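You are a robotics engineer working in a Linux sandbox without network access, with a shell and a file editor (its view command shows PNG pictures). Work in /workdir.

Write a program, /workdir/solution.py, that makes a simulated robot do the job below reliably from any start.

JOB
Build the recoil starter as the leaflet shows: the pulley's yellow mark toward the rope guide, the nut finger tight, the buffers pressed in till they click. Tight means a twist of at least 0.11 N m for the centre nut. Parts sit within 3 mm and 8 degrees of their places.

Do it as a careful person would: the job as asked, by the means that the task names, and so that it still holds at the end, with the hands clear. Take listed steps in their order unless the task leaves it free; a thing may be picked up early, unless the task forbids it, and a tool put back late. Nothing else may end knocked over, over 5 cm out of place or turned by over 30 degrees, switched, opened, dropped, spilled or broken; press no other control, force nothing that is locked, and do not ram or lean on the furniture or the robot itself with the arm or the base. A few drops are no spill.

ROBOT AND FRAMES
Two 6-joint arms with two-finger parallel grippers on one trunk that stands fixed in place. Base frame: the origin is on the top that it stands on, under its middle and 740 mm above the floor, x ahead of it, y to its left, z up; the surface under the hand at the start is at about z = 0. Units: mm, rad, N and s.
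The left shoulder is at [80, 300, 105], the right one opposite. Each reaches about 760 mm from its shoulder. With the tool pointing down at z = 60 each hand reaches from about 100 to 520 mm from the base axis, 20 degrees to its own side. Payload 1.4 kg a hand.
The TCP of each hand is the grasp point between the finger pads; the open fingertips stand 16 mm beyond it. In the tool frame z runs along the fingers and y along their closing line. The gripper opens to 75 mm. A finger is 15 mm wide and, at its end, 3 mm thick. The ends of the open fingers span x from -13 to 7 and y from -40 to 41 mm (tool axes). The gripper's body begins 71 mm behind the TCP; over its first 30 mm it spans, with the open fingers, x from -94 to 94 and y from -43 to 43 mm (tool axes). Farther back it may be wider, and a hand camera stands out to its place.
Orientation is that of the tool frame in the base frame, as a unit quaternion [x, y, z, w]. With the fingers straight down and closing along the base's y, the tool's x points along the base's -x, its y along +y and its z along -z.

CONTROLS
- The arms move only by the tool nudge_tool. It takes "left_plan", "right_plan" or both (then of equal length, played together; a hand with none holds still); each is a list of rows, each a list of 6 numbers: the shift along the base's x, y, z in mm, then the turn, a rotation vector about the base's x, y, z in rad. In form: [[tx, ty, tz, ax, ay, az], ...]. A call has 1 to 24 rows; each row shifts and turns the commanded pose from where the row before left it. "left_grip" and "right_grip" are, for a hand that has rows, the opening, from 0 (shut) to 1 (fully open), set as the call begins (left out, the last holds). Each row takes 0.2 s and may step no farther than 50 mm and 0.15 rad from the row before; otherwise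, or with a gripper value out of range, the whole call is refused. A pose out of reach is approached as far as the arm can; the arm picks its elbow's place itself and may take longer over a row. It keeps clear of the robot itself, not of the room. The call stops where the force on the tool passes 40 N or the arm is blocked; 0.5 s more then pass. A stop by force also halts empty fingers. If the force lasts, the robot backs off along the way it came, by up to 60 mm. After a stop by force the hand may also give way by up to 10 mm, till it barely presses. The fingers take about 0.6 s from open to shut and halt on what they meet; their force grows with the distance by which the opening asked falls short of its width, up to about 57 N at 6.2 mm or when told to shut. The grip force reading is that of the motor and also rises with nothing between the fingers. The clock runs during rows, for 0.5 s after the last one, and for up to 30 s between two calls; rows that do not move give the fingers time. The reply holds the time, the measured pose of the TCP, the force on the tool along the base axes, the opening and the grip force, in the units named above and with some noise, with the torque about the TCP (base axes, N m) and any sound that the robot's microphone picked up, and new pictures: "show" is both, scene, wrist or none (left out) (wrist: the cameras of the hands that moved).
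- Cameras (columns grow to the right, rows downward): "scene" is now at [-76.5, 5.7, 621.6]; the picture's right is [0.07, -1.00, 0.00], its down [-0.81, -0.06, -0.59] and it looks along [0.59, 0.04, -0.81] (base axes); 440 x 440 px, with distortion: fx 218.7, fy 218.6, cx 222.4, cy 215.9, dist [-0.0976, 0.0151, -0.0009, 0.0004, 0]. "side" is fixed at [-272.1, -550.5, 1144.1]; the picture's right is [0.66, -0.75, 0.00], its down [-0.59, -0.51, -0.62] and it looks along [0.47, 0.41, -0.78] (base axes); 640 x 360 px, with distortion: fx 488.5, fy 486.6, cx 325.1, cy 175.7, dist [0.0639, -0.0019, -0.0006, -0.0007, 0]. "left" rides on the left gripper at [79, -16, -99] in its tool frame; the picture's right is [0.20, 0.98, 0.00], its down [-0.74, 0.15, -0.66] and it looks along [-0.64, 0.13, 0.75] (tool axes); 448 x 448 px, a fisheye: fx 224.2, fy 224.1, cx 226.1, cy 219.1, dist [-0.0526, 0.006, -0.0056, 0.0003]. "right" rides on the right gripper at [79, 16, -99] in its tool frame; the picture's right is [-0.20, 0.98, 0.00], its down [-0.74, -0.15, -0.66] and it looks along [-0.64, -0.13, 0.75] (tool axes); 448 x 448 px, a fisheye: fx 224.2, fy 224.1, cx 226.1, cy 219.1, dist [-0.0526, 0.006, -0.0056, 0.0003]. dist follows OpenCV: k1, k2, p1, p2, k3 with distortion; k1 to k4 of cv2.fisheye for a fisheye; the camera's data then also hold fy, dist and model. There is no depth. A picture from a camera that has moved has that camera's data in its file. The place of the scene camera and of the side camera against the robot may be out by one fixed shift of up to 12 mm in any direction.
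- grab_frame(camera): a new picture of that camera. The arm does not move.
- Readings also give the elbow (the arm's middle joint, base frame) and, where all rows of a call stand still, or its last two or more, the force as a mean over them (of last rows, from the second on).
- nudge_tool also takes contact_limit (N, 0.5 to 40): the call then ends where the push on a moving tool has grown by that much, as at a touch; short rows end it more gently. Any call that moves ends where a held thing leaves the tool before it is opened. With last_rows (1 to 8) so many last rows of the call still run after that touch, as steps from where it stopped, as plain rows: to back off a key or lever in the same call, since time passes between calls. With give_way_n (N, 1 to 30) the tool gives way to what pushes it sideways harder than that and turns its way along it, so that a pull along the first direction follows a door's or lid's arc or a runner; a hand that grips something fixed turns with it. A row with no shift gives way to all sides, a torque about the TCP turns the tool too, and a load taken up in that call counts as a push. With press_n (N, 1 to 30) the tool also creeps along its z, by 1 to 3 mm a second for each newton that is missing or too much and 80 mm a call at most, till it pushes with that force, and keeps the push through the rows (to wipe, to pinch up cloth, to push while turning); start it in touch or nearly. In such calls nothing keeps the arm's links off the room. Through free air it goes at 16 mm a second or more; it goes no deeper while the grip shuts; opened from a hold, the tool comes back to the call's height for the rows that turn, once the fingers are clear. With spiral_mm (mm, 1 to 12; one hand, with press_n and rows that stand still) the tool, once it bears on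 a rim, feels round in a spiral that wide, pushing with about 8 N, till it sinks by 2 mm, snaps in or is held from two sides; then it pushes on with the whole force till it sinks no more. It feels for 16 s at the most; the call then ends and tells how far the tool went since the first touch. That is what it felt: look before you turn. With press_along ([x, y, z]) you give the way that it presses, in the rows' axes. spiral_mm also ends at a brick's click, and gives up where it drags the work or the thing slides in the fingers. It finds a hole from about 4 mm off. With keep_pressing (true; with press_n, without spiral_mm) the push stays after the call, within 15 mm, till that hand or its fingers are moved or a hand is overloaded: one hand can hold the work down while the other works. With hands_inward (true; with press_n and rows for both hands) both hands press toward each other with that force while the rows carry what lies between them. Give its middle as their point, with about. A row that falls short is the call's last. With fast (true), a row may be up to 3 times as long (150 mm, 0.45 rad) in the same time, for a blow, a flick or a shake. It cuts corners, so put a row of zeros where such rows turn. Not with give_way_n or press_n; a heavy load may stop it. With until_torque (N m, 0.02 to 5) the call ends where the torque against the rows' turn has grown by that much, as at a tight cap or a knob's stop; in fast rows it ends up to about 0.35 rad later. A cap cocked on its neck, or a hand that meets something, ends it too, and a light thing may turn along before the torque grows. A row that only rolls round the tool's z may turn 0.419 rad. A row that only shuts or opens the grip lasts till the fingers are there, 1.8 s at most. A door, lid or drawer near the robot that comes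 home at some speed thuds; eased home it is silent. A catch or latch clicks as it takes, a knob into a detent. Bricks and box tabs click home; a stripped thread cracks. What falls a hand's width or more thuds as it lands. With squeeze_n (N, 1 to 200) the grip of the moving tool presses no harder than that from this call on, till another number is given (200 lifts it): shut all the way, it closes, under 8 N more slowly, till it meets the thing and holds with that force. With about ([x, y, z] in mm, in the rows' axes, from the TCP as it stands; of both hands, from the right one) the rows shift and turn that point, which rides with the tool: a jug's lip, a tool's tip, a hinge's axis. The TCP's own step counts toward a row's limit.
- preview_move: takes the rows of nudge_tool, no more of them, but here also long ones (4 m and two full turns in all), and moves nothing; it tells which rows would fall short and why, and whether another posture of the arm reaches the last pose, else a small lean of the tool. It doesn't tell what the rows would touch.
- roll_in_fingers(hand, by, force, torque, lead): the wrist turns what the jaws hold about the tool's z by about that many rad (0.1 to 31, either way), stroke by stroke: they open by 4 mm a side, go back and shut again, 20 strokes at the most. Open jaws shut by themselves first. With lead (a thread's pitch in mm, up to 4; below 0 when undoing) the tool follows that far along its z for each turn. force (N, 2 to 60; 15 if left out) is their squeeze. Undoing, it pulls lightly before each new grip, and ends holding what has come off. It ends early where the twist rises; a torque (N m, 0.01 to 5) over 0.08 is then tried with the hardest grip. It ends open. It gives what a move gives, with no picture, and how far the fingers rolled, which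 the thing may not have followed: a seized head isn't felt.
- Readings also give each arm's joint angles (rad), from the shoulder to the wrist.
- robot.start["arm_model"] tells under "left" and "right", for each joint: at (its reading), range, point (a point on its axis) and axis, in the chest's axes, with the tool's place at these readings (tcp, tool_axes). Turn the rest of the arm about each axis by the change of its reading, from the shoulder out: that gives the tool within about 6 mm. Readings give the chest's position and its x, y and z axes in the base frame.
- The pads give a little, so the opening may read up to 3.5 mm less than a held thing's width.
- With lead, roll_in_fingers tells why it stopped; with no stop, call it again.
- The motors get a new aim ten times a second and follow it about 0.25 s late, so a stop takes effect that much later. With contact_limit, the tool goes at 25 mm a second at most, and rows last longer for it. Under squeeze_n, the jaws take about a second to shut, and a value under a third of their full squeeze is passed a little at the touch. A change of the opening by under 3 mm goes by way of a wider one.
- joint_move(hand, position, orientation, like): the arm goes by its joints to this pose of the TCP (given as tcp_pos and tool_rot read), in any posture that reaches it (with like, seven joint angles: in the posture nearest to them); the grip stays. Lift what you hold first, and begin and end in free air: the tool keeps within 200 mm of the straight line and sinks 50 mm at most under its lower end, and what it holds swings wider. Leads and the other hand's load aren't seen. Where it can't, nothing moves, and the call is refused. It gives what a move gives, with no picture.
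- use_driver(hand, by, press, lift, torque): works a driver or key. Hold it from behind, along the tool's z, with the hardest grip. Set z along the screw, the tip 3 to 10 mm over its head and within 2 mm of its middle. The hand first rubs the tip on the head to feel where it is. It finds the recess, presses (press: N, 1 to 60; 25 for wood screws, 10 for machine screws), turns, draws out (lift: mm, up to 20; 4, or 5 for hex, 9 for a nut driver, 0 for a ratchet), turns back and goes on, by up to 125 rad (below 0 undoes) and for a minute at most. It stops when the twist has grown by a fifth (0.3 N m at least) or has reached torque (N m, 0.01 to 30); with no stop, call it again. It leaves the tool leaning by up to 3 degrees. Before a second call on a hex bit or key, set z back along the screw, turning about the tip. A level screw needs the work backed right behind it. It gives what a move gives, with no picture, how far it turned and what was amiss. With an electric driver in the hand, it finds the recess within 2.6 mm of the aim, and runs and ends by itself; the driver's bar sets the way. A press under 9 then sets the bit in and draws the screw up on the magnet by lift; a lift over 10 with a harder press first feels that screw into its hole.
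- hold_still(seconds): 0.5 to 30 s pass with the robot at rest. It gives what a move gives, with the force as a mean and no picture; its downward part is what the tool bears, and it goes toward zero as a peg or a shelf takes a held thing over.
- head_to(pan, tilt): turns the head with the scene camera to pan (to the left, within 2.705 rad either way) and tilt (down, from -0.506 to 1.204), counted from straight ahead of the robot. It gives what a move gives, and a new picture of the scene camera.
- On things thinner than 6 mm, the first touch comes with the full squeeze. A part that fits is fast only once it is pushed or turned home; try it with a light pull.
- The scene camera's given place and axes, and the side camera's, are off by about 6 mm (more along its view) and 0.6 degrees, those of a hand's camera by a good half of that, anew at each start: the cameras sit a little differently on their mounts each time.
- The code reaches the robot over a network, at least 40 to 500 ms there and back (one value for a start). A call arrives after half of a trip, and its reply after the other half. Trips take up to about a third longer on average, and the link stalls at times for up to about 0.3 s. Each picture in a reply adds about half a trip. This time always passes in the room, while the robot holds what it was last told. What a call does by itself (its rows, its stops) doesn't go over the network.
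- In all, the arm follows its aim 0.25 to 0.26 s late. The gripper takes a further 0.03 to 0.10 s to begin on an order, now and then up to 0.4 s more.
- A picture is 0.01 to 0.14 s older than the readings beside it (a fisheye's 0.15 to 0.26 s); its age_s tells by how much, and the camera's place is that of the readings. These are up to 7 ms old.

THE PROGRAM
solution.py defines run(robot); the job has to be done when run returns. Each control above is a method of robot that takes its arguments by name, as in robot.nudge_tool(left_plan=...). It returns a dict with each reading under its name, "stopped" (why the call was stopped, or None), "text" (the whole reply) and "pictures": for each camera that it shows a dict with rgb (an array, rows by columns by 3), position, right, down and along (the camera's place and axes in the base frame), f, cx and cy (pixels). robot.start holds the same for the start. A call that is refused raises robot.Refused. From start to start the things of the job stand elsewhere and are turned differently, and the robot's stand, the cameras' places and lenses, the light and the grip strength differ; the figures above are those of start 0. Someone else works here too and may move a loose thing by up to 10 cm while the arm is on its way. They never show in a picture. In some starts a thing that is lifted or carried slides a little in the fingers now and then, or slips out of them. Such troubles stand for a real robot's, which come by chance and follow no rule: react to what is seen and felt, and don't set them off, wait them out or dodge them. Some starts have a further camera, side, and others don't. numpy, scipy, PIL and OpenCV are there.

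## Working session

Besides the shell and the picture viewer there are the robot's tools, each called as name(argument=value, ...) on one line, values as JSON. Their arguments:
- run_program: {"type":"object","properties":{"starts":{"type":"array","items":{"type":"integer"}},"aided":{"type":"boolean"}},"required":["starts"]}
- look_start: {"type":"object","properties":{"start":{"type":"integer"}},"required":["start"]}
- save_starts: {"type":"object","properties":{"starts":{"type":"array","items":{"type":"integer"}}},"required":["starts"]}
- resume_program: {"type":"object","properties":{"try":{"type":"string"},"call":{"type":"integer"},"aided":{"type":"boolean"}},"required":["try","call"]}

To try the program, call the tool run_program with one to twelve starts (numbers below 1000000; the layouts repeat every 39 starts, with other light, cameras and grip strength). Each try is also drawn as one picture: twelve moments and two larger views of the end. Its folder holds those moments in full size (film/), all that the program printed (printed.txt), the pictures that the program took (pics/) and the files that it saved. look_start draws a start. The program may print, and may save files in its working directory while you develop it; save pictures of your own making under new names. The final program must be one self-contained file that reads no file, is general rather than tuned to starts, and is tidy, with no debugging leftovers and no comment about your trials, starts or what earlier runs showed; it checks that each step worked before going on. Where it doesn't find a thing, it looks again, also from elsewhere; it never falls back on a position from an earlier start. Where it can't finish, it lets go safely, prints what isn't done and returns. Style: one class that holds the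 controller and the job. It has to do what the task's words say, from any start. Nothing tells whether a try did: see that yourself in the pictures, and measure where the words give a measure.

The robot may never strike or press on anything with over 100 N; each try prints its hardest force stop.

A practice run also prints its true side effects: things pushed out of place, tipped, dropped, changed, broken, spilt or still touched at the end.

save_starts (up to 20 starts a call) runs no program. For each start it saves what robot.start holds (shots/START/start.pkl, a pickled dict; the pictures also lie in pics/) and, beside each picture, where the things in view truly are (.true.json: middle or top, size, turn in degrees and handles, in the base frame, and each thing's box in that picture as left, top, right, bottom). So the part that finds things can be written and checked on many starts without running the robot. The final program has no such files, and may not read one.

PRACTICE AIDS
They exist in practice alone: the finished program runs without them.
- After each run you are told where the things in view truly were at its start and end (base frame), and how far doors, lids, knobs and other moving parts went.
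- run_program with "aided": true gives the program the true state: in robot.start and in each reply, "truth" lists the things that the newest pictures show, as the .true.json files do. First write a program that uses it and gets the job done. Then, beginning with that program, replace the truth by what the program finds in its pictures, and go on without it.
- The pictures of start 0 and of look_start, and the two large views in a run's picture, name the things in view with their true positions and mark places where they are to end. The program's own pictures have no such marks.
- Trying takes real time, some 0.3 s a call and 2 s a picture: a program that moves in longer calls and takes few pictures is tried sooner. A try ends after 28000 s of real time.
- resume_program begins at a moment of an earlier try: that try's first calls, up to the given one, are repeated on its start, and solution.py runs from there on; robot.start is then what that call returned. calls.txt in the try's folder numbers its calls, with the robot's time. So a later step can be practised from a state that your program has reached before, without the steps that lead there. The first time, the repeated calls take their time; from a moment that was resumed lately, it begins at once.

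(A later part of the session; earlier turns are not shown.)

```bash
cd /workdir && cat src/m_control.py
```

```text
# ---------------------------------------------------------------- the robot and the job

TRAVEL_HEIGHT, HOVER = 135.0, 25.0
SQUEEZE, TIGHT, INCH = 35, 0.2, 4 * DEG
ARM_SCATTER = spread(0.55, 0.55, 0.55, 0.13, 0.13, 0.13)
TRANSFER = 3.0
ROUTES = [(-50, 140, 600, 0), (75, 140, 600, 0), *itertools.product((TRAVEL_HEIGHT, 175), [140], (600, 340, 240, 150), [0]),
          *itertools.product([160], [140], (600, 340, 220), [0.5]), *itertools.product((75, 150), [0], (600, 170), (0, 0.7))]
FEELERS = [(0.0, 0.0)] + [(r * np.cos(a), r * np.sin(a)) for r in (1.3, 2.6) for a in np.array([0, 2, 4, 1, 3, 5]) * np.pi / 3]


class Trouble(Exception):
    """A step has not worked."""


class NoWay(Trouble):
    """A move cannot be made; nothing has moved."""


class StarterBuilder:
    def __init__(self, robot):
        self.robot, self.reply = robot, robot.start
        self.error = {hand: USUAL_ERROR for hand in HANDS}
        self.sightings = {hand: [] for hand in HANDS}
        self.bias = {hand: np.zeros(3) for hand in HANDS}
        self.mount = dict(MOUNT)
        self.command = {hand: self.reading(hand) for hand in HANDS}
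        self.housing = self.held = self.working = self.clue = None
        self.hands, self.handled, self.tight, self.clicked = [], set(), False, False
        self.clutter, self.failures, self.hints, self.doubts = [], [], [], []
        self.leaflet = [shift(x) @ LEAFLET for x in (-70, -35, 0, 35, 70)]
        self.things = [SimpleNamespace(kind=kind, pose=None, score=0.0, fresh=False, fitted=False)
                       for kind in KIND for _ in range(KIND[kind].count)]

    # ------------------------------------------------------------ moving

    def reading(self, hand):
        pose = shift(*(self.reply[hand + "_tcp_pos"] - self.bias[hand]))
        pose[:3, :3] = Rotation.from_quat(self.reply[hand + "_tool_rot"]).as_matrix()
        return pose

    def tool(self, hand):
        return self.to_world(hand, self.reading(hand))

    def to_world(self, hand, pose):
        return true_tool(hand, backward(hand, pose), self.error[hand])

    def joints(self, hand, pose):
        return true_joints(hand, pose, self.error[hand])

    def to_read(self, hand, pose):
        q = self.joints(hand, tipped(hand, pose, self.error[hand]))
        if leeway(q) < 0:
            raise NoWay("a pose is out of reach")
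        return forward(hand, q)

    def gap(self, hand):
        return self.reply[hand + "_finger_gap"]

    def send(self, hand, path, gap=None, stride=40.0, rest=1, **options):
        """Commands the poses (as the motors read them) one after the other. Gives why it stopped, if it did."""
        rows = []
        for pose in path:
            step = step_between(self.command[hand], pose)
            count = int(max(np.linalg.norm(step[:3]) / stride, np.linalg.norm(step[3:]) / 0.145)) + 1
            rows += [(step / count).tolist()] * count
            self.command[hand] = pose
        rows += [[0.0] * 6] * rest
        if gap is not None:
            options[hand + "_grip"] = float(np.clip(gap / FULL_GAP, 0, 1))
        for first in range(0, len(rows), 24):
            self.reply = self.robot.nudge_tool(**{hand + "_plan": rows[first:first + 24]}, **options)
            self.clicked |= "heard: snap" in self.reply["text"]
            if self.reply["stopped"]:
                self.command[hand] = self.reading(hand)
                break
        if self.held and self.gap(self.held.hand) < max(self.held.gap - 4, 0.4 * self.held.gap):
            self.held.gap, self.clue = 0.0, carry(self.tool(self.held.hand), TIP * Z)
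            raise Trouble(f"the {self.held.part.kind} has slipped")
        return self.reply["stopped"]

    def move(self, hand, pose, **options):
        return self.send(hand, [self.to_read(hand, pose)], **options)

    def lag(self, hand, pose):
        """The step from the tool to that pose, reckoned at the held part or else at the fingertips."""
        focus = self.held.pose if self.held else shift(z=TIP)
        return step_between(self.tool(hand) @ focus, tipped(hand, pose, self.error[hand]) @ focus)

    def trim(self, hand, lag):
        """Makes the next commands allow for this lag. Small turns are left alone: the wrist sticks."""
        if np.linalg.norm(lag[3:]) > 0.022:
            self.command[hand] = self.reading(hand)
        else:
            self.command[hand] = shift(*-lag[:3] * (0.7 + 0.3 * ramp(abs(lag[:3]), 1, 3))) @ self.command[hand]

    def descend(self, hand, goal, heights, tolerance):
        """Comes down through free air to these heights over the goal. Never turning back, the joints lag steadily."""
        pushed = 0.0
        for height in [*heights, *heights[-1:] * 4]:
            self.move(hand, shift(z=height) @ goal, stride=6)
            lag = self.lag(hand, shift(z=height) @ goal)
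            if height == heights[-1]:
                if lag[2] < -2.5 and pushed > 7:
                    raise Trouble("something is in the hand's way")
                if np.linalg.norm(lag[:2]) < tolerance and lag[2] > -1:
                    return
                lag[2] *= lag[2] < -1
                pushed -= lag[2]
            self.trim(hand, lag)

    def lower(self, hand, goal, deepest):
        """Goes down toward the goal, always aiming a little below the tool, till it is held up. Gives its height over the goal."""
        height, stalls = -self.lag(hand, goal)[2], 0
        while stalls < 2 and height > deepest:
            aim = height - (9 if stalls else min(6, height - deepest + 2))
            self.move(hand, shift(z=aim) @ goal, stride=4)
            lag = self.lag(hand, goal)
            DEBUG('   lower', aim, -lag / UNITS, self.reply[hand + '_wrist_force'], self.reply['stopped'])
            stalls, height = (stalls + 1) * (height + lag[2] < 1.2), -lag[2]
            if not stalls:
                self.trim(hand, lag * [0.6, 0.6, 0, 0, 0, 0])
        return height

    def set_gap(self, hand, gap, **options):
        self.send(hand, [], gap, rest=3, **options)

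    def room(self, hand, without=()):
        """What the hand has to keep clear of."""
        things = [(BULK["bench"], np.eye(4)), (BULK["pole"], np.eye(4))]
        things += [(BULK["arm base"], shift(*arm_base(h)[:2] + self.error[h][10:12])) for h in HANDS] + self.clutter
        if hand and self.working != OTHER[hand]:
            things.append(([box(110, 70, -280, TIP)], self.tool(OTHER[hand])))
        if self.housing is not None:
            things.append((BULK["housing"] + BULK["surroundings"], self.housing))
            things += [(BULK["leaflet"], self.housing @ pose) for pose in self.leaflet]
        return room_of(things + [(BULK[t.kind], t.pose) for t in self.things if t.pose is not None
                                 and not any(t is other for other in without)])

    def change_to(self, hand):
        if self.working == OTHER[hand]:
            self.park(self.working)
        self.working = hand

    def travel(self, hand, goal, gap=None):
        """Takes the hand up, over everything on the bench and down to the goal."""
        self.change_to(hand)
        late = gap and gap > self.gap(hand) and clearances(self.room(hand), hand_balls(round(gap)), self.tool(hand)).min() < 6
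        for _ in range(3):
            path = self.clear_route(hand, goal, self.gap(hand) if late or not gap else gap)
            stopped = self.send(hand, [self.to_read(hand, pose) for pose in path[:0:-2][::-1]], None if late else gap)
            if not stopped or extent(self.tool(hand), path[-1]) < 20:
                break
            if "left the tool" not in stopped:
                raise Trouble("the hand was " + stopped)
        if late:
            self.set_gap(hand, gap)
        self.trim(hand, self.lag(hand, goal))

    def allowed(self, hand, path, onward):
        """Whether the robot would go along the path and onward without stopping short of its own body."""
        poses = [self.command[hand]] + [self.to_read(hand, pose) for pose in (*path[:0:-(len(path) // 22 + 1)][::-1], *onward)]
        rows = [step_between(a, b).tolist() for a, b in zip(poses, poses[1:])]
        answer = self.robot.preview_move(**{hand + "_plan": rows})["text"]
        if "would meet" in answer and "no clear posture" in answer:
            raise NoWay("the arm would meet the robot")
        return "would meet" not in answer

    def clear_route(self, hand, goal, gap, onward=()):
        """The lowest of the routes that keep the hand and its load well clear, or else the clearest."""
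        room, balls, narrow = self.room(hand), hand_balls(round(gap)), []
        if self.held:
            room = self.room(hand, [self.held.part])
            load = carry(self.held.pose, BODY[self.held.part.kind].corners[::3])
            balls = np.vstack([balls, np.c_[load, np.zeros(len(load))]])
        for shape in ROUTES:
            path = route(hand, self.tool(hand), tipped(hand, goal, self.error[hand]), *shape, self.error[hand])
            clear = np.array([clearances(room, balls, pose) for pose in path])
            gone = np.r_[0, np.cumsum([extent(a, b, 0) for a, b in zip(path, path[1:])])][:, None]
            wanted = np.minimum(np.minimum(clear[0] + 0.3 * gone, clear[-1] + 0.3 * (gone[-1] - gone)) - 2, 16)
            spare = (clear - wanted).min()
            if spare >= 0:
                if self.allowed(hand, path, onward):
                    return path
            elif (clear > np.minimum(wanted - 2, 2)).all():
                narrow.append((spare, path))
        for _, path in sorted(narrow, key=lambda pair: -pair[0]):
            if self.allowed(hand, path, onward):
                return path
        raise NoWay("there is no clear way")

    def passable(self, hand, gap, *poses):
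        """Whether the hand can come down to the first pose and go on to the others, with some room to spare."""
        self.change_to(hand)
        if abs(self.gap(hand) - gap) > 12:
            self.set_gap(hand, gap)
        try:
            inward = shift(*4 * unit((arm_base(hand) - poses[0][:3, 3])[:2]), -2)
            self.clear_route(hand, shift(z=HOVER) @ poses[0], gap, [inward @ pose for pose in poses])
        except NoWay:
            DEBUG('   vetoed', hand, poses[0][:3, 3], posture_of(hand, poses[0])[3:] / DEG, sys.exc_info()[1])
            self.failures.append((hand, poses[0], 100, 5 * DEG))
            return False
        return True

    def try_travel(self, hand, goal):
        try:
            self.travel(hand, goal, FULL_GAP)
        except Trouble:
            DEBUG('   no travel', hand, goal[:3, 3], sys.exc_info()[1])
            return False
        return True

    def park(self, hand, bearing=0.75):
        self.working = None
        self.travel(hand, within_reach(hand, [bearing * SIDE[hand], 185, 160, 0.3, 0, 0], 0.08, self.error[hand]))
        self.working = None

    def viewpoint(self, hand, point, distance, pitch=0.0, lean=0.0, roll=0.0):
        """A pose within reach, as near as may be to one that has the point that far ahead of the fingers."""
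        bearing = heading(point - arm_base(hand))
        for _ in range(4):
            axes = posture(hand, bearing, 0, 0, pitch, lean, roll)[:3, :3]
            wrist = point - axes @ (WRIST_TO_TCP + distance * Z) - arm_base(hand)
            bearing = heading(wrist)
        aim = [bearing, np.hypot(*wrist[:2]), point[2] - distance * axes[2, 2], pitch, lean, roll]
        return within_reach(hand, aim, 0.08, self.error[hand])

    # ------------------------------------------------------------ looking and calibrating

    def camera(self, hand, q, error=None):
        return true_tool(hand, q, self.error[hand] if error is None else error) @ self.mount[hand]

    def place_view(self, view):
        """Gives the view its place in the world, and what the hand itself hides in it."""
        view.pose = self.camera(view.hand, view.q)
        view.tool = view.pose @ inverse(self.mount[view.hand])
        view.blockers = [(FINGER[side], view.tool @ shift(y=side * view.gap / 2)) for side in (-1, 1)]
        return view

    def snapshot(self, hand, pause=6):
        self.send(hand, [], rest=pause)
        view = make_view(self.robot.grab_frame(camera=hand)["pictures"][hand])
        read = view.pose @ inverse(MOUNT[hand])
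        self.bias[hand] += 0.3 * np.clip(self.reading(hand)[:3, 3] - read[:3, 3], -1, 1)
        view.hand, view.q, view.gap = hand, backward(hand, read), self.gap(hand)
        return balanced(self.place_view(view))

    def look(self, hand):
        """A new picture from the hand's camera. Where it shows the housing, it corrects the arm's model too.

        Its drift is the small displacement of the housing that the model leaves in this posture.
        """
        for pause in (2, 10):
            view = self.snapshot(hand, pause)
            load = [(BODY[self.held.part.kind], view.tool @ self.held.pose)] if self.held else []
            others = load + [(body, pose) for body, pose in self.others()[1:] if body.radius > 20]
            found = housing_near(view, self.housing, others)
            if found.score < 0.27 or extent(found.pose, self.housing) < 12:
                break
        view.drift = np.eye(4)
        if self.note_housing(view, found):
            found = fit(HOUSING, self.housing, [view], ARM_SCATTER, (4, 3, 2, 1.5), others)
            view.drift = found.pose @ inverse(self.housing)
            if self.fitted("pulley") and extent(view.pose, self.housing, 0) < 270:
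                self.follow_pulley(view, load)
        return view

    def pawls_on(self, thing):
        return [t for t in self.things if (t.kind, thing.kind) == ("pawl", "pulley") and t.pose is not None
                and extent(t.pose, thing.pose, 0) < 36 and not (self.held and t is self.held.part)]

    def move_with_pawls(self, thing, pose):
        for pawl in self.pawls_on(thing):
            pawl.pose = pose @ inverse(thing.pose) @ pawl.pose
        thing.pose = pose

    def follow_pulley(self, view, load):
        """The pulley turns freely on its shaft: notes how it stands now, with the pawls that are on it."""
        pulley = self.fitted("pulley")[0]
        pawls = self.pawls_on(pulley)
        others = load + self.others(pulley, *pawls) + [(BODY["pawl"], t.pose) for t in pawls]
        expected = view.drift @ pulley.pose
        found = max((fit(BODY["pulley"], expected @ turn(angle * DEG * Z), [view], spread(0.7, 0.7, 0.15, 0.1, 0.1, 4),
                         others=others, anchor=expected) for angle in (0, -7, 7)), key=lambda f: f.score)
        if found.score > POOR_FIT:
            self.move_with_pawls(pulley, levelled(inverse(view.drift) @ found.pose, pulley.pose[2, 3]))
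        DEBUG('  pulley', found.score, step_between(self.housing, pulley.pose) / UNITS, 'sd', np.linalg.inv(found.information + spread(.5, .5, .3, .1, .1, 40))[5, 5] ** .5 / DEG, TRUE(self, 'pulley'))

    def note_housing(self, view, found):
        DEBUG('  housing', view.hand, *([found.score, found.count, step_between(self.housing, found.pose) / UNITS] if found else []))
        if not found or found.score < 0.27 or found.count < 80:
            return False
        self.sightings[view.hand].append(sighting(view, found))
        self.adjust_arm(view.hand)
        self.place_view(view)
        return True

    def adjust_arm(self, hand):
        """Fits the arm's errors, and with the first arm the housing's place too, to its sightings of the housing."""
        sightings = self.sightings[hand]
        del sightings[14:-10]
        weights = [np.linalg.cholesky(np.linalg.inv(2 * doubt + np.linalg.inv(ARM_SCATTER))).T for _, _, doubt in sightings]

        def unpacked(x):
            slide = x[-3:] * [200, 200, 1] * (not self.hands)
            return USUAL_ERROR + x[:-3] * ERROR_SIZE, stepped(self.housing, np.insert(slide, 2, np.zeros(3)))

        def misfit(x):
            error, housing = unpacked(x)
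            return np.concatenate([x] + [weight @ step_between(self.camera(hand, q, error) @ seen, housing)
                                         for weight, (q, seen, _) in zip(weights, sightings)])

        first = np.r_[(self.error[hand] - USUAL_ERROR) / ERROR_SIZE, 0, 0, 0]
        self.error[hand], self.housing = unpacked(robust_solution(misfit, first))

    def find_mount(self, hand, views):
        """Finds how the camera sits on the hand, from where its pictures show the open fingers."""
        view = SimpleNamespace(**vars(views[0]))
        view.rgb = np.uint8(np.percentile([v.rgb for v in views], 85, axis=0))
        view.pose, view.blockers = MOUNT[hand], []
        found = max((fit(OPEN_JAWS, shift(*depth * MOUNT[hand][:3, 2]), [view], spread(5, 5, 5, 0.1, 0.1, 0.1),
                         (20, 14, 10, 6, 4, 3, 2, 1.5)) for depth in (-12, -6, 0, 6, 12)), key=lambda f: f.score)
        DEBUG('mount', hand, found.score, step_between(np.eye(4), found.pose) / UNITS)
        self.mount[hand] = inverse(found.pose) @ MOUNT[hand]

    def find_housing(self):
        """Finds the housing with the head's camera, then with the nearer hand's."""
        picture = self.robot.start["pictures"]["scene"]
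        for pan in (0.0, 0.7, -0.7, None):
            for point in red_patches(make_view(picture)):
                hand = "left" if point[1] > 0 else "right"
                self.travel(hand, self.viewpoint(hand, point, 150, 0.3))
                view = self.snapshot(hand)
                found = housing_in(view, point)
                if found and found.score > 0.27:
                    self.housing = levelled(found.pose, 0)
                    self.note_housing(view, found)
                    return hand
            if pan is not None:
                picture = self.robot.head_to(pan=pan, tilt=0.95)["pictures"]["scene"]
        raise Trouble("the housing is nowhere to be seen")

    def calibrate(self, hand):
        """Finds an arm's errors from pictures of the housing, taken with the wrist at many angles."""
        views, middle = [], carry(self.housing, FLOOR * Z)
        for distance, *angles in ((150, 15, 0, 0), (135, 15, 0, 80), (125, 10, 0, -90), (125, 35, 0, 0),
                                  (125, 12, 22, -20), (125, 12, -22, 20), (105, 0, 0, 100)):
            if self.try_travel(hand, self.viewpoint(hand, middle, distance, *np.array(angles) * DEG)):
                views.append(self.snapshot(hand))
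                self.note_housing(views[-1], housing_near(views[-1], self.housing))
        if len(self.sightings[hand]) < 3:
            raise Trouble("the housing cannot be made out")
        self.find_mount(hand, views)
        self.adjust_arm(hand)
        for _ in range(3):
            views = [self.place_view(view) for view in views]
            if not self.hands:
                self.housing = max((self.housing @ quarter for quarter in QUARTERS),
                                   key=lambda pose: sum(notch_evidence(view, pose) for view in views))
            fits = [housing_near(view, self.housing) for view in views]
            self.sightings[hand] = [sighting(view, found) for view, found in zip(views, fits) if found.score > 0.27]
            self.adjust_arm(hand)
        DEBUG('calibrated', hand, np.array([f.score for f in fits]), np.array([extent(f.pose, self.housing) for f in fits]), (self.error[hand] - USUAL_ERROR)[:13] / ERROR_UNIT[:13])
        self.hands.append(hand)
        return views

    def survey(self, hand, earlier, count, height):
        """Pictures of the arm's side of the bench, from where they add most to the earlier ones."""
        points = carry(self.housing, grid(*WORK_AREA * 0.88, 22.0, 5.0).reshape(-1, 3))
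        near, far = (np.linalg.norm((points - arm_base(h))[:, :2], axis=1) for h in (hand, OTHER[hand]))
        points = points[(55 < near) & (near < np.minimum(far + 40 + 300 * (OTHER[hand] not in self.hands), 700))]

        def sharpness(view):
            ray = view.pose[:3, 3] - points
            scale = view.focal[0] * np.sqrt(ray[:, 2] / np.linalg.norm(ray, axis=1) ** 3)
            return 0.85 * ramp(scale, 0.3, 0.8) * visible(view, points, [(HOUSING, self.housing)])

        options, chosen, views = [], [], []
        for bearing, reach, roll in itertools.product(np.arange(-1.5, 1.6, 0.25), (140, 220, 310, 400), (-1.9, 0, 1.9)):
            pose = within_reach(hand, [bearing, reach, height, 0.15, 0, roll], 0.08, self.error[hand])
            if clearances(self.room(hand), hand_balls(FULL_GAP), pose).min() > 30:
                view = make_view(self.robot.start["pictures"][hand])
                view.hand, view.q, view.gap = hand, self.joints(hand, pose), FULL_GAP
                options.append(((roll, bearing * roll), pose, sharpness(self.place_view(view))))
        need = np.prod([np.ones(len(points))] + [1 - sharpness(view) for view in earlier], axis=0)
        for _ in range(min(count, len(options))):
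            chosen.append(options.pop(np.argmax([need @ option[2] for option in options])))
            need = need * (1 - chosen[-1][2])
        for _, pose, _ in sorted(chosen, key=lambda option: option[0]):
            if self.try_travel(hand, pose):
                views.append(self.look(hand))
        return views

    def find_leaflet(self, views):
        """Narrows down where the leaflet may stand."""
        foot = carry(self.housing @ LEAFLET, np.c_[np.linspace(-270, 270, 9), np.full(9, 30), np.zeros(9)])
        views = sorted(views, key=lambda view: -visible(view, foot).sum())[:6]
        found = max((fit(SHEET, self.housing @ pose, views, spread(30, 30, 2, 1, 1, 4), (20, 15, 10, 7, 5, 3, 2))
                     for pose in self.leaflet), key=lambda f: f.score)
        DEBUG('leaflet', found.score, step_between(LEAFLET, inverse(self.housing) @ found.pose) / UNITS)
        if found.score > GOOD_FIT:
            self.leaflet = [inverse(self.housing) @ found.pose]

    def find_clutter(self, views):
        """Notes tall things that are not of the kit: places well above the bench where no picture shows its wood."""
        points = carry(self.housing, grid(*WORK_AREA * 1.2, 6.0, 42.0))
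        seen, wood = np.zeros((2, *points.shape[:2]))
        for view in views:
            ray = view.pose[:3, 3] - points
            shown = visible(view, points.reshape(-1, 3)).reshape(seen.shape) & (np.linalg.norm(ray, axis=-1) < 3 * ray[..., 2])
            seen += shown
            wood += shown * (likeness(colours_at(view, points)[0], "black") < 0.3)
        known = distances(self.room(None), points.reshape(-1, 3)).min(0).reshape(seen.shape) < 22
        for patch in patches(ndimage.binary_opening((seen > 1) & (wood < 0.2 * seen), iterations=2)):
            middle, sides, angle = cv2.minAreaRect(np.float32(points[patch][:, :2]))
            DEBUG('clutter', np.array(middle), np.array(sides), known[patch].mean())
            if max(sides) < 140 and known[patch].mean() < 0.2:
                self.clutter.append(([box(*np.array(sides) / 2 + 5, 0, 66)], shift(*middle) @ turn(angle * DEG * Z)))

    def floors(self, kind=None):
        """The flat things on which a thing of that kind may lie."""
        return [(BULK["housing"][:2], self.housing)] + [
            (FLOORS[t.kind], t.pose) for t in self.things
            if t.kind in FLOORS and kind not in FLAT_THINGS and t.pose is not None and (t.fitted or t.kind in FLAT_THINGS)]

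    def screens(self, boards=True):
        """The large things that can hide a part, as (body, pose)."""
        found = [(COLUMN, shift(*foot[:2])) for foot in (np.zeros(3), *map(arm_base, HANDS))]
        found += [(BODY[t.kind], t.pose) for t in self.loose("parts board") + self.loose("shim board") if boards]
        return found + self.others() + [(SHEET, self.housing @ self.leaflet[len(self.leaflet) // 2])]

    def credible(self, kind, point, wanted):
        """Whether a loose thing of that kind may be at the point. One that isn't wanted now can't have gone far."""
        def apart(things):
            return min((np.linalg.norm((middle_of(kind, t.pose) - point)[:2]) for t in things), default=np.inf)

        if apart(self.fitted(kind)) < 12 or distances(room_of([(BULK["surroundings"], self.housing)]), point[None]).min() < 0:
            return False
        if self.in_housing(shift(*point)):
            return kind == wanted and kind in self.handled
        return kind == wanted or len(self.loose(kind) + self.fitted(kind)) < KIND[kind].count or apart(self.loose(kind)) < 130

    def recheck(self, thing, views, screens, wanted):
        """What new pictures make of a known thing. If they miss it, it is in doubt; only a wanted one is given up."""
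        find = SimpleNamespace(kind=thing.kind, pose=thing.pose, score=thing.score, merit=0.0, fresh=False)
        chosen = best_views(views, thing.kind, top_of(thing.kind, thing.pose), screens)
        if chosen:
            again = refit(thing.kind, thing.pose, chosen, screens, thing.kind == wanted)
            if again.score > (0.9 * GOOD_FIT if thing.kind == wanted else POOR_FIT):
                find.pose, find.score, find.merit, find.fresh = again.pose, again.score, again.merit, True
            else:
                find.score = POOR_FIT * (thing.kind != wanted)
        return [find] * bool(find.score)

    def seek(self, kind, places, views, screens, wanted):
        """The things of a kind that the pictures show at likely places. Uncertain ones are kept as hints."""
        finds = []
        for spot, yaw, answer in [place for place in places if self.credible(kind, place[0] + Z, wanted)][:KIND[kind].count + 4]:
            chosen = best_views(views, kind, spot + 6 * Z, screens)
            found = chosen and match(kind, spot, yaw, chosen, screens, self.floors(kind), kind == wanted)
            DEBUG('   cand', kind, spot, found and found.score)
            if not found or found.score < GOOD_FIT:
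                self.hints.append(SimpleNamespace(kind=kind, spot=spot, score=answer + (found.score if found else 0.1)))
            elif self.credible(kind, middle_of(kind, found.pose), wanted):
                finds.append(SimpleNamespace(kind=kind, pose=found.pose, score=found.score, merit=found.merit, fresh=True))
        return finds

    def take_stock(self, views, wanted=None, near=None):
        """Checks the loose things against new pictures, and seeks in them the wanted kind and what is missing."""
        points = carry(self.housing, grid(*WORK_AREA, CELL))
        behind = carry(inverse(self.screens()[-1][1]), points)
        free = (abs(behind[..., 0]) > 225) | (behind[..., 2] > 4)
        for kinds in (FLAT_THINGS, [kind for kind in KIND if kind not in FLAT_THINGS]):
            loose = [t for t in self.things if t.kind in kinds and not t.fitted]
            screens = self.screens(kinds is not FLAT_THINGS)
            if kinds is not FLAT_THINGS:
                points[..., 2] = ground(points, self.floors())
            finds = [find for t in loose if t.pose is not None for find in self.recheck(t, views, screens, wanted)]
            sought = [kind for kind in kinds if kind == wanted
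                      or sum(f.kind == kind and f.score > GOOD_FIT for f in finds) < sum(t.kind == kind for t in loose)]
            rgb = mosaic(views, points + 7 * Z, screens) if sought else None
            for kind in sought:
                places = [(points[cell], yaw + heading(self.housing[:, 0]), answer)
                          for cell, yaw, answer in likely_places(kind, rgb, free)]
                if kind == wanted and near is not None and BODY[kind].radius < 20 and not self.in_housing(shift(*near)):
                    places = [(np.r_[near[:2], ground(near, self.floors())], 0.0, 0.0)] + [
                        place for place in places if np.linalg.norm((place[0] - near)[:2]) > 2.5]
                finds += self.seek(kind, places, views, screens, wanted)
            self.assign(loose, finds)
        for thing in (t for t in self.loose("cassette") if t.fresh):
            thing.pose = with_tab(thing.pose, best_views(views, "cassette", top_of("cassette", thing.pose), screens), screens)

    def assign(self, things, finds):
        """Gives each thing the best find of its kind that is left. Those left over are kept as hints."""
        finds = [a for a in finds if not any(a.kind == b.kind and a.merit < b.merit and overlap(a, b) for b in finds)]
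        for thing in things:
            thing.pose = None
        for find in sorted(finds, key=lambda f: -f.score):
            thing = next((t for t in things if t.kind == find.kind and t.pose is None), None)
            if thing and not any(t.pose is not None and overlap(find, t) for t in things):
                vars(thing).update(vars(find))
            else:
                self.hints.append(SimpleNamespace(kind=find.kind, spot=middle_of(find.kind, find.pose), score=1 + find.score))
```

```bash
cd /workdir && cat src/n_handling.py
```

```text
    def nearer_hand(self, point):
        return min(self.hands, key=lambda hand: abs(np.linalg.norm((point - arm_base(hand))[:2]) - 250) - 40 * (hand == self.working))

    def views_of(self, point, distance, rolls=(-0.9, 0.9), hand=None):
        """Close pictures of a point from two sides."""
        hand, views = hand or self.nearer_hand(point), []
        for roll in sorted(rolls, key=lambda roll: abs(roll - posture_of(hand, self.tool(hand))[5])):
            for more, pitch in itertools.product((0, 30, 70), (0.1, 0.4, -0.3, -0.6)):
                pose = self.viewpoint(hand, point, distance + more, pitch, 0, roll)
                if clearances(self.room(hand), hand_balls(FULL_GAP), pose).min() > 14 and self.try_travel(hand, pose):
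                    views.append(self.look(hand))
                    break
        return [self.place_view(view) for view in views]

    def loose(self, kind):
        return [t for t in self.things if t.kind == kind and t.pose is not None and not t.fitted]

    def fitted(self, kind):
        return [t for t in self.things if t.kind == kind and t.fitted]

    def on_shaft(self, pose):
        return np.linalg.norm(pose[:2, 3] - self.housing[:2, 3]) < 5

    def in_housing(self, pose):
        return abs(carry(inverse(self.housing), pose[:3, 3])[:2]).max() < 70

    def lift(self, thing):
        return max(HOVER, STUD_TOP + 12 - carry(thing.pose, BODY[thing.kind].corners)[:, 2].min()) if self.on_shaft(thing.pose) else HOVER

    def locate(self, kind):
        """A loose part of that kind, just now seen from close by; the one last handled, if it can be found."""
        near, self.clue, searches = self.clue, None, 0
        for attempt in range(8):
            known = sorted(self.loose(kind), key=lambda t: (not self.in_housing(t.pose), -t.score))
            if near is None and known:
                near = middle_of(kind, known[0].pose)
            if near is None:
                if searches < 4:
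                    self.search(kind, searches)
                searches += 1
                continue
            near = np.r_[near[:2], min(near[2], ground(near, self.floors()) + 20)]
            self.take_stock(self.views_of(near, 45 + 0.5 * BODY[kind].radius + 10 * (attempt % 3)), kind, near)
            for thing in sorted(self.loose(kind), key=lambda t: np.linalg.norm(middle_of(kind, t.pose) - near)):
                if thing.fresh and np.linalg.norm((middle_of(kind, thing.pose) - near)[:2]) < 45:
                    DEBUG('located', kind, thing.score, middle_of(kind, thing.pose), 'tilt', tilt_of(thing.pose) / DEG, TRUE(self, kind))
                    return thing
            if len(self.loose(kind)) + len(self.fitted(kind)) < KIND[kind].count:
                self.take_stock(self.views_of(near, 140, (-1.7, 0, 1.7)), kind)
            near = None
        raise Trouble(f"no {kind} is to be found")

    def follow_hints(self, kind):
        """Looks closely at the likeliest places where distant pictures have hinted at such a part."""
        explained = [middle_of(t.kind, t.pose) for t in self.things if t.pose is not None and t.score > 1.5 * GOOD_FIT]
        for _ in range(3):
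            self.hints = [hint for hint in self.hints
                          if hint.kind != kind or all(np.linalg.norm((hint.spot - spot)[:2]) > 18 for spot in explained)]
            hints = [hint for hint in self.hints if hint.kind == kind]
            if hints and not self.loose(kind):
                explained.append(max(hints, key=lambda hint: hint.score).spot)
                DEBUG('hint', kind, explained[-1], len(hints))
                self.take_stock(self.views_of(explained[-1] + 5 * Z, 70), kind)
        self.hints = [hint for hint in self.hints if hint.kind != kind]

    def search(self, kind, attempt):
        """Looks over the whole bench again for a part; at the second attempt, also under the baffle."""
        self.follow_hints(kind)
        if attempt == 1 and kind != "baffle" and self.loose("baffle") and not self.loose(kind):
            self.clue = spot = middle_of("baffle", self.loose("baffle")[0].pose)
            with contextlib.suppress(NoWay):
                self.transfer(self.locate("baffle"), [])
            self.take_stock(self.views_of(spot, 90), kind)
        for hand in sorted(self.hands, key=lambda hand: hand != self.working):
            if not self.loose(kind):
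                views = self.views_of(carry(self.housing, FLOOR * Z), 130, [attempt % 3 - 1], hand)
                self.take_stock(views + self.survey(hand, views, 7, 120 + 50 * (attempt % 2)), kind)
                self.follow_hints(kind)

    # ------------------------------------------------------------ planning

    def free_spots(self, thing):
        """Clear spots on the bench: near the thing, between the arms, and handy for each arm."""
        points = carry(self.housing, grid((-340, -250), (340, 130), 15.0, 8.0).reshape(-1, 3))
        clear = distances(self.room(None, [thing]), points)[1:].min(0) - BODY[thing.kind].radius
        left, right = (np.linalg.norm((points - arm_base(hand))[:, :2], axis=1) for hand in HANDS)
        between, spots = np.maximum(left, right), []
        cramped = np.where(clear > 8, 3 * np.maximum(75 - clear, 0), np.inf)
        for way in (np.linalg.norm(points - thing.pose[:3, 3], axis=1), between, between, abs(left - 280), abs(right - 280)):
            best = np.argmin(way + cramped)
            if np.isfinite(cramped[best]):
                spots.append(points[best] * [1, 1, 0])
                cramped[np.linalg.norm(points - points[best], axis=1) < 50] = np.inf
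        return spots

    def base(self, kind):
        return self.fitted("pulley")[0].pose if kind == "pawl" else self.housing

    def seats(self, thing):
        """The poses in which such a part is fitted, as far as no other one is there."""
        seats = [self.base(thing.kind) @ seat for seat in SEATS[thing.kind]]
        others = [t for t in self.fitted(thing.kind) + self.loose(thing.kind) if t is not thing]
        return [seat for seat in seats if all(extent(seat, t.pose, 0) > 8 for t in others)]

    def ledges(self, thing):
        """Where a pawl can lie to be taken by its ends: across a corner of the housing's plate, its tip in the air."""
        lying = PAWL_ON_BELLY @ shift(-3.5, -6, -3.3) if thing.pose[2, 0] < -0.5 else PAWL_ON_BACK @ shift(5, -4, -3.3)
        poses = [shift(*(PLATE - 5.5) * corner, PLATE_TOP) @ turn(angle * DEG * Z) @ lying
                 for corner in CORNERS for angle in range(5, 360, 10) if thing.kind == "pawl"]
        return [self.housing @ pose for pose in poses if (abs(carry(pose, (-7, 17.3, 4))[:2]) - PLATE).max() > 3]

    def distrust(self, hand, tools):
        """What tool poses cost for being like those that have failed."""
        return sum(weight * resemblance(tools, pose, width) for side, pose, weight, width in self.failures if side == hand)

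    def plan(self, thing, seats, slack=0.0):
        """The first of the transfers that bring a thing to one of the seats or, with none, to another spot."""
        kind, room, turns = thing.kind, self.room(None, [thing]), symmetries(thing.kind)
        hands = self.hands
        holds = list(itertools.product(hands, GRASPS[kind]))
        in_part = np.array([turns @ grasp.pose for grasp in GRASPS[kind]])
        places, tools, costs, gaps, passed = [], ([], []), ([], []), {}, {}

        def add(pose, role):
            places.append((pose, role))
            lift, margin = (self.lift(thing), 0.02) if len(places) == 1 else (max(HOVER, (KIND[kind].entry + 12) * (role == "seat")), 0.05)
            for k, poses in enumerate((pose @ in_part, leaving(kind, role, pose, pose @ in_part))):
                tools[k].append(np.vstack([poses] * len(hands)))
                cost = np.vstack([strain(hand, poses, lift, self.error[hand], margin) + self.distrust(hand, poses) for hand in hands])
                cost += [[grasp.cost * (4 if role == "seat" else 1) if k else TRANSFER] for _, grasp in holds]
                cost += [[12 * (kind == "pawl" and grasp.width < 6 and not k and pose[2, 2] > -0.7)] for _, grasp in holds]
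                steep = tools[k][-1][..., 2, 2] < (-0.45 if kind == "pawl" or role == "seat" else -0.7)
                costs[k].append(np.where(steep & (k == 1 or role != "seat"), cost, np.inf))

        def passes(k, place, hold, way):
            step, tool = (k, place, hold, way), tools[k][place][hold, way]
            if step not in passed:
                passed[step] = self.passable(holds[hold][0], gaps[step], tool)
            if not passed[step]:
                costs[k][place] += resemblance(tools[k][place], tool, 25 * DEG)
                costs[k][place][hold, way] = np.inf
            return passed[step]

        def search(goals):
            least = [np.array([cost.min(1) for cost in side]) for side in costs]
            while len(passed) < 30:
                total, chain = cheapest_chain(*least, goals)
                steps = [(k, place, hold, costs[k][place][hold].argmin())
                         for source, hold, target in chain for k, place in enumerate((source, target))]
                unchecked = [step for step in steps if step not in gaps]
                if not unchecked and (total > 100 or all(passes(*step) for step in steps[:2])):
                    return total, steps
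                for k, place, hold, way in unchecked:
                    cost, gaps[k, place, hold, way] = crowding(room, tools[k][place][hold, way], holds[hold][1].width,
                                                               k, slack * (place == 0))
                    costs[k][place][hold, way] += cost
                for k, place, _, _ in steps:
                    least[k][place] = costs[k][place].min(1)
            return np.inf, []

        thing.pose = settled(kind, thing.pose, self.floors(kind))
        add(thing.pose, "bench")
        for role, poses in (("seat", seats), ("ledge", seats and self.ledges(thing))):
            for pose in poses:
                add(pose, role)
        goals = range(1, len(seats) + 1)
        total, steps = search(goals) if seats else (np.inf, [])
        if total > (len(steps) + 1) * TRANSFER * 0.8:
            for spot, rest in itertools.product(self.free_spots(thing), KIND[kind].stands):
                for yaw in headings(kind, rest, 30 * DEG):
                    add(resting(kind, rest, yaw, spot), "bench")
            total, steps = search(goals or [k for k, (pose, _) in enumerate(places) if extent(pose, thing.pose, 0) > 40 + BODY[kind].radius])
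        DEBUG('plan', kind, round(total, 1), [(holds[h][0][0], int(p), places[p][1][0], int(h) % len(in_part), (posture_of(holds[h][0], tools[k][p][h, w])[3:] / DEG).round().astype(int).tolist(), gaps[k, p, h, w]) for k, p, h, w in steps])
        if total > 100:
            raise NoWay(f"there is no way to take the {kind}")
        (_, _, hold, way), (_, place, _, other_way) = steps[:2]
        hand, grasp = holds[hold]
        spin = turns[other_way] @ inverse(turns[way])
        return SimpleNamespace(hand=hand, grasp=turns[way] @ grasp.pose, width=grasp.width,
                               gaps=[gaps[step] for step in steps[:2]],
                               target=tools[1][place][hold, other_way] @ inverse(turns[way] @ grasp.pose),
                               rest=places[place][0] @ spin, role=places[place][1], base=self.base(kind))

    def plan_push(self, thing, gain):
        """The hand, its pose and the shift with which to push a thing to where it has so much more room."""
        room, middle, options = self.room(None, [thing]), middle_of(thing.kind, thing.pose), []
        for angle in np.arange(0, 360, 22.5) * DEG:
            ahead = carry(turn(angle * Z), X)
            spots, tools = middle + ahead * np.arange(0, 61, 10)[:, None], shoves(thing.kind, thing.pose, ahead)
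            clear, headroom = (distances(room, spots + up * Z)[1:].min(0) for up in (0, 100))
            reach = np.array([np.linalg.norm((spots - arm_base(hand))[:, :2], axis=1) for hand in self.hands])
            ease = np.minimum(clear, 40) + 0.6 * np.minimum(headroom, 110) - np.maximum(abs(reach - 320) - 130, 0).min(0)
            for hand, k in itertools.product(self.hands, (3, 6)):
                if ease[k] > ease[0] + gain and clear[:k + 1].min() > min(clear[0], BODY[thing.kind].radius) - 1.5:
                    slide = shift(*ahead * (10 * k + 5))
                    costs = (sum(strain(hand, poses, HOVER, self.error[hand]) for poses in (tools, slide @ tools))
                             + self.distrust(hand, tools) + 2 * tools[:, 2, 2] - ease[k] / 25)
                    options += [(cost, hand, tool, slide) for cost, tool in zip(costs, tools) if cost < 50]
        roomy = (option[1:] for option in sorted(options, key=lambda option: option[0])
                 if all(crowding(room, pose, PUSH_GAP - 5, False)[0] < 3 for pose in (option[2], option[3] @ option[2])))
        for hand, tool, slide in itertools.islice(roomy, 120):
            if self.passable(hand, PUSH_GAP, tool, slide @ tool):
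                return hand, tool, slide
        raise NoWay(f"there is no way to push the {thing.kind}")

    # ------------------------------------------------------------ handling

    def others(self, *without):
        """What can hide a part in a close picture."""
        return [(body, self.housing) for body in (HOUSING, SHAFT, RING)] + [
            (BODY[t.kind], t.pose) for t in self.things if t.fitted and not any(t is other for other in without)]

    def grip(self, thing, way):
        """Takes hold of a thing. Gives the pose in which a last look has shown it."""
        hand, body = way.hand, BODY[thing.kind]
        self.travel(hand, shift(z=HOVER) @ thing.pose @ way.grasp, way.gaps[0])
        view = self.look(hand)
        from_above = unit(view.pose[:3, 3] - thing.pose[:3, 3])[2] > 0.4
        doubt = spread(2, 2, 0.3, 0.3, 0.3, 2) if from_above else spread(1, 1, 0.8, 0.3, 0.3, 1)
        seen = max((fit(body, shift(x, y) @ thing.pose, [view], doubt, (5, 4, 3, 2, 1.5), self.others(thing), thing.pose)
                    for x, y in [(0, 0), *2 * np.array(CORNERS)]), key=lambda f: f.score)
        DEBUG('hover', seen.score, seen.count, step_between(thing.pose, seen.pose) / UNITS)
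        if seen.score < min(0.45 * thing.score, GOOD_FIT):
            if thing.score < 1.2 * GOOD_FIT:
                thing.pose = None
            raise Trouble(f"the {thing.kind} is no longer in its place")
        self.handled.add(thing.kind)
        self.descend(hand, seen.pose @ way.grasp, (15, 8), np.clip((way.gaps[0] - way.width) / 7, 0.7, 2))
        self.descend(hand, seen.pose @ way.grasp, (0,), 2.5)
        in_tool = inverse(self.tool(hand)) @ seen.pose
        self.set_gap(hand, 0, squeeze_n=SQUEEZE)
        DEBUG('gripped', self.gap(hand), self.reply[hand + '_grip_force'], step_between(inverse(way.grasp), in_tool) / UNITS)
        in_tool[1, 3] = inverse(way.grasp)[1, 3]
        if not max(way.width - 4.5, 1) < self.gap(hand) < way.width + 2:
            self.let_go(hand, way.gaps[0])
            raise Trouble(f"the fingers have missed the {thing.kind}")
        self.held = SimpleNamespace(part=thing, hand=hand, pose=in_tool, gap=self.gap(hand), width=way.width)
        return seen.pose

    def swing(self, hand, pose, grasp, angle, **options):
        """Takes the tool round the axis of a part that stands in that pose."""
        angles = np.linspace(0, angle, int(abs(angle) / 0.14) + 2)[1:]
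        return self.send(hand, [self.to_read(hand, pose @ turn(a * Z) @ grasp) for a in angles], **options)

    def twist(self, thing, seat):
        """Turns a part, without lifting it, till it stands as the seat does."""
        way = self.plan(thing, [seat])
        if way.role != "seat":
            raise NoWay(f"there is no way to turn the {thing.kind}")
        pose = self.grip(thing, way)
        angle = step_between(thing.pose, seat)[5]
        self.swing(way.hand, pose, way.grasp, angle)
        self.move_with_pawls(thing, thing.pose @ turn(angle * Z))
        self.let_go(way.hand, way.gaps[1])
        self.look(way.hand)

    def push(self, thing, gain):
        hand, tool, slide = self.plan_push(thing, gain)
        DEBUG('push', thing.kind, hand, slide[:3, 3], posture_of(hand, tool)[3:] / DEG)
        self.handled.add(thing.kind)
        self.failures.append((hand, tool, 1.0, 30 * DEG))
        self.travel(hand, shift(z=HOVER) @ tool, PUSH_GAP)
        self.descend(hand, tool, (14, 0), 2.5)
        self.send(hand, [self.to_read(hand, shift(*share * slide[:3, 3]) @ tool) for share in (0.35, 0.7, 1, 0.9)], stride=5)
        thing.pose = slide @ thing.pose
        self.clue = middle_of(thing.kind, thing.pose)
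        self.rise(hand, HOVER)

    def rise(self, hand, height):
        self.move(hand, within_reach(hand, posture_of(hand, shift(z=height) @ self.tool(hand)), 0.01, self.error[hand]), stride=10)

    def let_go(self, hand, gap):
        self.held = None
        self.set_gap(hand, gap)
        self.rise(hand, HOVER)

    def check_hold(self):
        """Looks how the part lies in the fingers."""
        held = self.held
        view = self.look(held.hand)
        in_tool = SimpleNamespace(**vars(view))
        back = inverse(view.tool)
        in_tool.pose, in_tool.blockers = back @ view.pose, [(body, back @ pose) for body, pose in view.blockers]
        seen = fit_in_hand(held.part.kind, held.pose, in_tool, [(body, back @ pose) for body, pose in self.others(held.part)])
        DEBUG('in hand', seen.score, seen.count, step_between(held.pose, seen.pose) / UNITS, 'gap', self.gap(held.hand))
        held.pose = seen.pose
        return view

    def set_down(self, way):
        """Lays the held part on the bench or, with more care, on a ledge."""
        hand, thing = way.hand, self.held.part
        goal = way.target @ inverse(self.held.pose)
        self.travel(hand, shift(z=HOVER) @ goal)
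        if way.role == "ledge":
            goal = self.check_hold().drift @ way.target @ inverse(self.held.pose)
            self.descend(hand, goal, (12, 4), 0.8)
        else:
            self.descend(hand, goal, (6,), 4)
        self.move(hand, shift(z=self.lower(hand, goal, 0)) @ goal)
        self.let_go(hand, way.gaps[1])
        thing.pose, self.clue = way.rest, middle_of(thing.kind, way.rest)

    def put_away(self):
        """After a step that has failed: lays a held part down where it came from or on a free spot, and lifts the hand."""
        held = self.held
        if not held or self.gap(held.hand) < 1:
            if held:
                held.part.pose = None
            if self.working:
                self.let_go(self.working, max(self.gap(self.working), 24))
            return
        hand, thing = held.hand, held.part
        poses = [thing.pose] * (not self.in_housing(thing.pose))
        poses += [resting(thing.kind, thing.pose - shift(*thing.pose[:3, 3]) + np.eye(4), yaw, spot)
                  for spot in self.free_spots(thing) for yaw in np.arange(0, 360, 30) * DEG]
        if self.in_housing(self.tool(hand)):
            self.rise(hand, max(TRAVEL_HEIGHT - self.tool(hand)[2, 3], 0))
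        for pose in poses:
            tool = pose @ inverse(held.pose)
            cost, gap = crowding(self.room(None, [thing]), shift(z=2) @ tool, held.width, True)
            if np.isfinite(cost + strain(hand, tool, HOVER, self.error[hand], 0.01)):
                self.set_down(SimpleNamespace(hand=hand, role="bench", target=pose, rest=pose, gaps=(gap, gap)))
                return
        raise NoWay(f"there is no place to lay down the {thing.kind}")

    def insert(self, way):
        """Lowers the held part into its seat, trying beside it where it is held up, and lets go of it there."""
        hand, thing = way.hand, self.held.part
        kind, height = thing.kind, KIND[thing.kind].entry
        self.travel(hand, shift(z=height + 16) @ way.target @ inverse(self.held.pose))
        tried, self.clicked = 0, False
        for _ in FEELERS:
            if tried % 2 == 0:
                target = self.check_hold().drift @ self.base(kind) @ inverse(way.base) @ way.target
            goal = shift(*FEELERS[tried]) @ target @ inverse(self.held.pose)
            self.descend(hand, goal, (height + 7, height + 2.5), 0.6)
            reached = self.lower(hand, goal, 0 if kind == "pawl" else -3)
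            DEBUG('insert', kind, *FEELERS[tried], reached)
            if kind == "buffer" and reached < 5:
                reached = self.bear_down(hand, goal, (13, 19))
            home = reached < 2.5 or self.clicked
            self.move(hand, shift(z=reached + (1 if home else 12)) @ goal, stride=6)
            if home:
                thing.pose = self.base(kind) @ inverse(way.base) @ way.rest
                self.clue = middle_of(kind, thing.pose)
                self.let_go(hand, way.gaps[1])
                return
            tried, height = (tried + 1) * (reached > height - 5), reached
        raise Trouble(f"the {kind} does not go into its place")

    def bear_down(self, hand, goal, pushes):
        """Aims the tool ever farther below where it is held up, till there is a click. Gives its height over the goal."""
        height = -self.lag(hand, goal)[2]
        for push in pushes:
            if not self.clicked:
                self.move(hand, shift(z=height - push) @ goal, stride=4)
        DEBUG('pressed', -self.lag(hand, goal)[2], int(self.clicked), self.reply[hand + '_wrist_force'])
        return -self.lag(hand, goal)[2]

    def press(self, buffer, seat):
        """Presses a buffer that stands in its socket home with the fingertips."""
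        way = self.plan(buffer, [seat])
        on_top = shift(z=6.5) @ buffer.pose @ way.grasp
        self.travel(way.hand, shift(z=HOVER) @ on_top, PUSH_GAP)
        on_top = self.look(way.hand).drift @ on_top
        for goal in (shift(*beside) @ on_top for beside in FEELERS[::4] if not self.clicked):
            self.descend(way.hand, goal, (12, 6), 1.2)
            self.lower(way.hand, goal, -5)
            self.move(way.hand, shift(z=self.bear_down(way.hand, goal, (13, 18, 24, 31, 39)) + 15) @ goal, stride=10)
        if not self.clicked:
            self.doubts.append("a buffer was pressed in, but no click was heard")
        self.clicked = True

    def wrench_way(self, nut):
        """The grasp with which the nut can be turned farthest, and the headings of the nut between which that is."""
        room, yaws, options = self.room(None, [nut]), np.arange(0, 720, 5) * DEG, []
        for hand, grasp in itertools.product(self.hands, GRASPS["nut"][:len(SLANTS)]):
            tools = np.array([self.housing @ SEATS["nut"][0] @ turn(yaw * Z) @ grasp.pose for yaw in yaws])
            easy = strain(hand, tools, HOVER, self.error[hand], 0.1) < 0.9
            easy &= self.joints(hand, tools)[:, 3] < PITCH_LIMIT
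            easy[easy] = [clearances(room, hand_balls(26), tool).min() > 1 for tool in tools[easy]]
            for (run,) in patches(easy)[:1]:
                options.append((grasp.cost * 5 - min((np.ptp(yaws[run]) - INCH) // FLAT, 3) - 0.3 * (hand == self.working),
                                SimpleNamespace(hand=hand, grasp=grasp.pose, width=grasp.width, gaps=(26, 26), span=yaws[run[[0, -1]]])))
        DEBUG('wrench', sorted((round(float(c), 2), w.hand, int(np.ptp(w.span) / DEG)) for c, w in options)[:2])
        return min(options, key=lambda option: option[0])[1]

    def twisting(self, hand):
        """The mean torque against a clockwise turn."""
        readings = []
        for _ in range(3):
            self.send(hand, [])
            readings.append(self.reply[hand + "_torque"][2])
        return np.mean(readings)

    def tighten(self, nut):
        """Runs the nut down its thread, stroke by stroke, and inches on from where it binds till it is tight."""
        way = self.wrench_way(nut)
        hand, (end, start) = way.hand, way.span
        flats = heading(nut.pose[:, 0]) - heading(self.housing[:, 0])
        yaw, height = start - (start - flats) % FLAT, min(middle_of("nut", nut.pose)[2] - 6 - NUT_SEAT, THREAD)
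        nut.pose = self.housing @ shift(z=NUT_SEAT + max(height, 0)) @ turn(yaw * Z)
        axis = shift(*(self.grip(nut, way) - nut.pose)[:2, 3]) @ self.housing
        self.held, frictions, binding = None, [], False

        def standing(press=0.0):
            return axis @ shift(z=NUT_SEAT + max(height, 0) - press) @ turn(yaw * Z)

        while height > -0.5 * THREAD:
            if yaw - end < INCH:
                self.move(hand, standing() @ way.grasp, gap=way.gaps[0], rest=2)
                back = (start - yaw) // FLAT * FLAT
                self.swing(hand, standing(), way.grasp, back)
                yaw += back
                self.trim(hand, self.lag(hand, standing() @ way.grasp))
                self.move(hand, standing() @ way.grasp, gap=0, rest=5)
            if self.gap(hand) < 10:
                raise Trouble("the fingers have lost the nut")
            turned, guard = (-INCH, {}) if binding else (end - yaw, {"until_torque": TIGHT})
            stopped = self.swing(hand, standing(3), way.grasp, turned, squeeze_n=200, **guard)
            if stopped:
                now = heading((inverse(axis) @ self.tool(hand) @ inverse(way.grasp))[:, 0])
                turned = wrapped(now - yaw - turned / 2) + turned / 2
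            yaw, height = yaw + turned, height + LEAD * min(turned, -0.3) / (2 * np.pi)
            torque = self.twisting(hand) if binding else self.reply[hand + "_torque"][2]
            twist = torque - np.median(frictions or [0.04])
            DEBUG('stroke', stopped, turned / DEG, height, 'gap', self.gap(hand), twist, self.reply[hand + '_wrist_force'], self.lag(hand, standing() @ way.grasp) / UNITS)
            if binding and twist > TIGHT - 0.02:
                self.move(hand, self.tool(hand))
                self.let_go(hand, way.gaps[1])
                nut.pose, self.tight = standing(), True
                return
            if not (binding or stopped):
                frictions.append(torque)
            binding = bool(stopped) or twist > 0.3 * TIGHT
        raise Trouble("the nut does not get tight")
```

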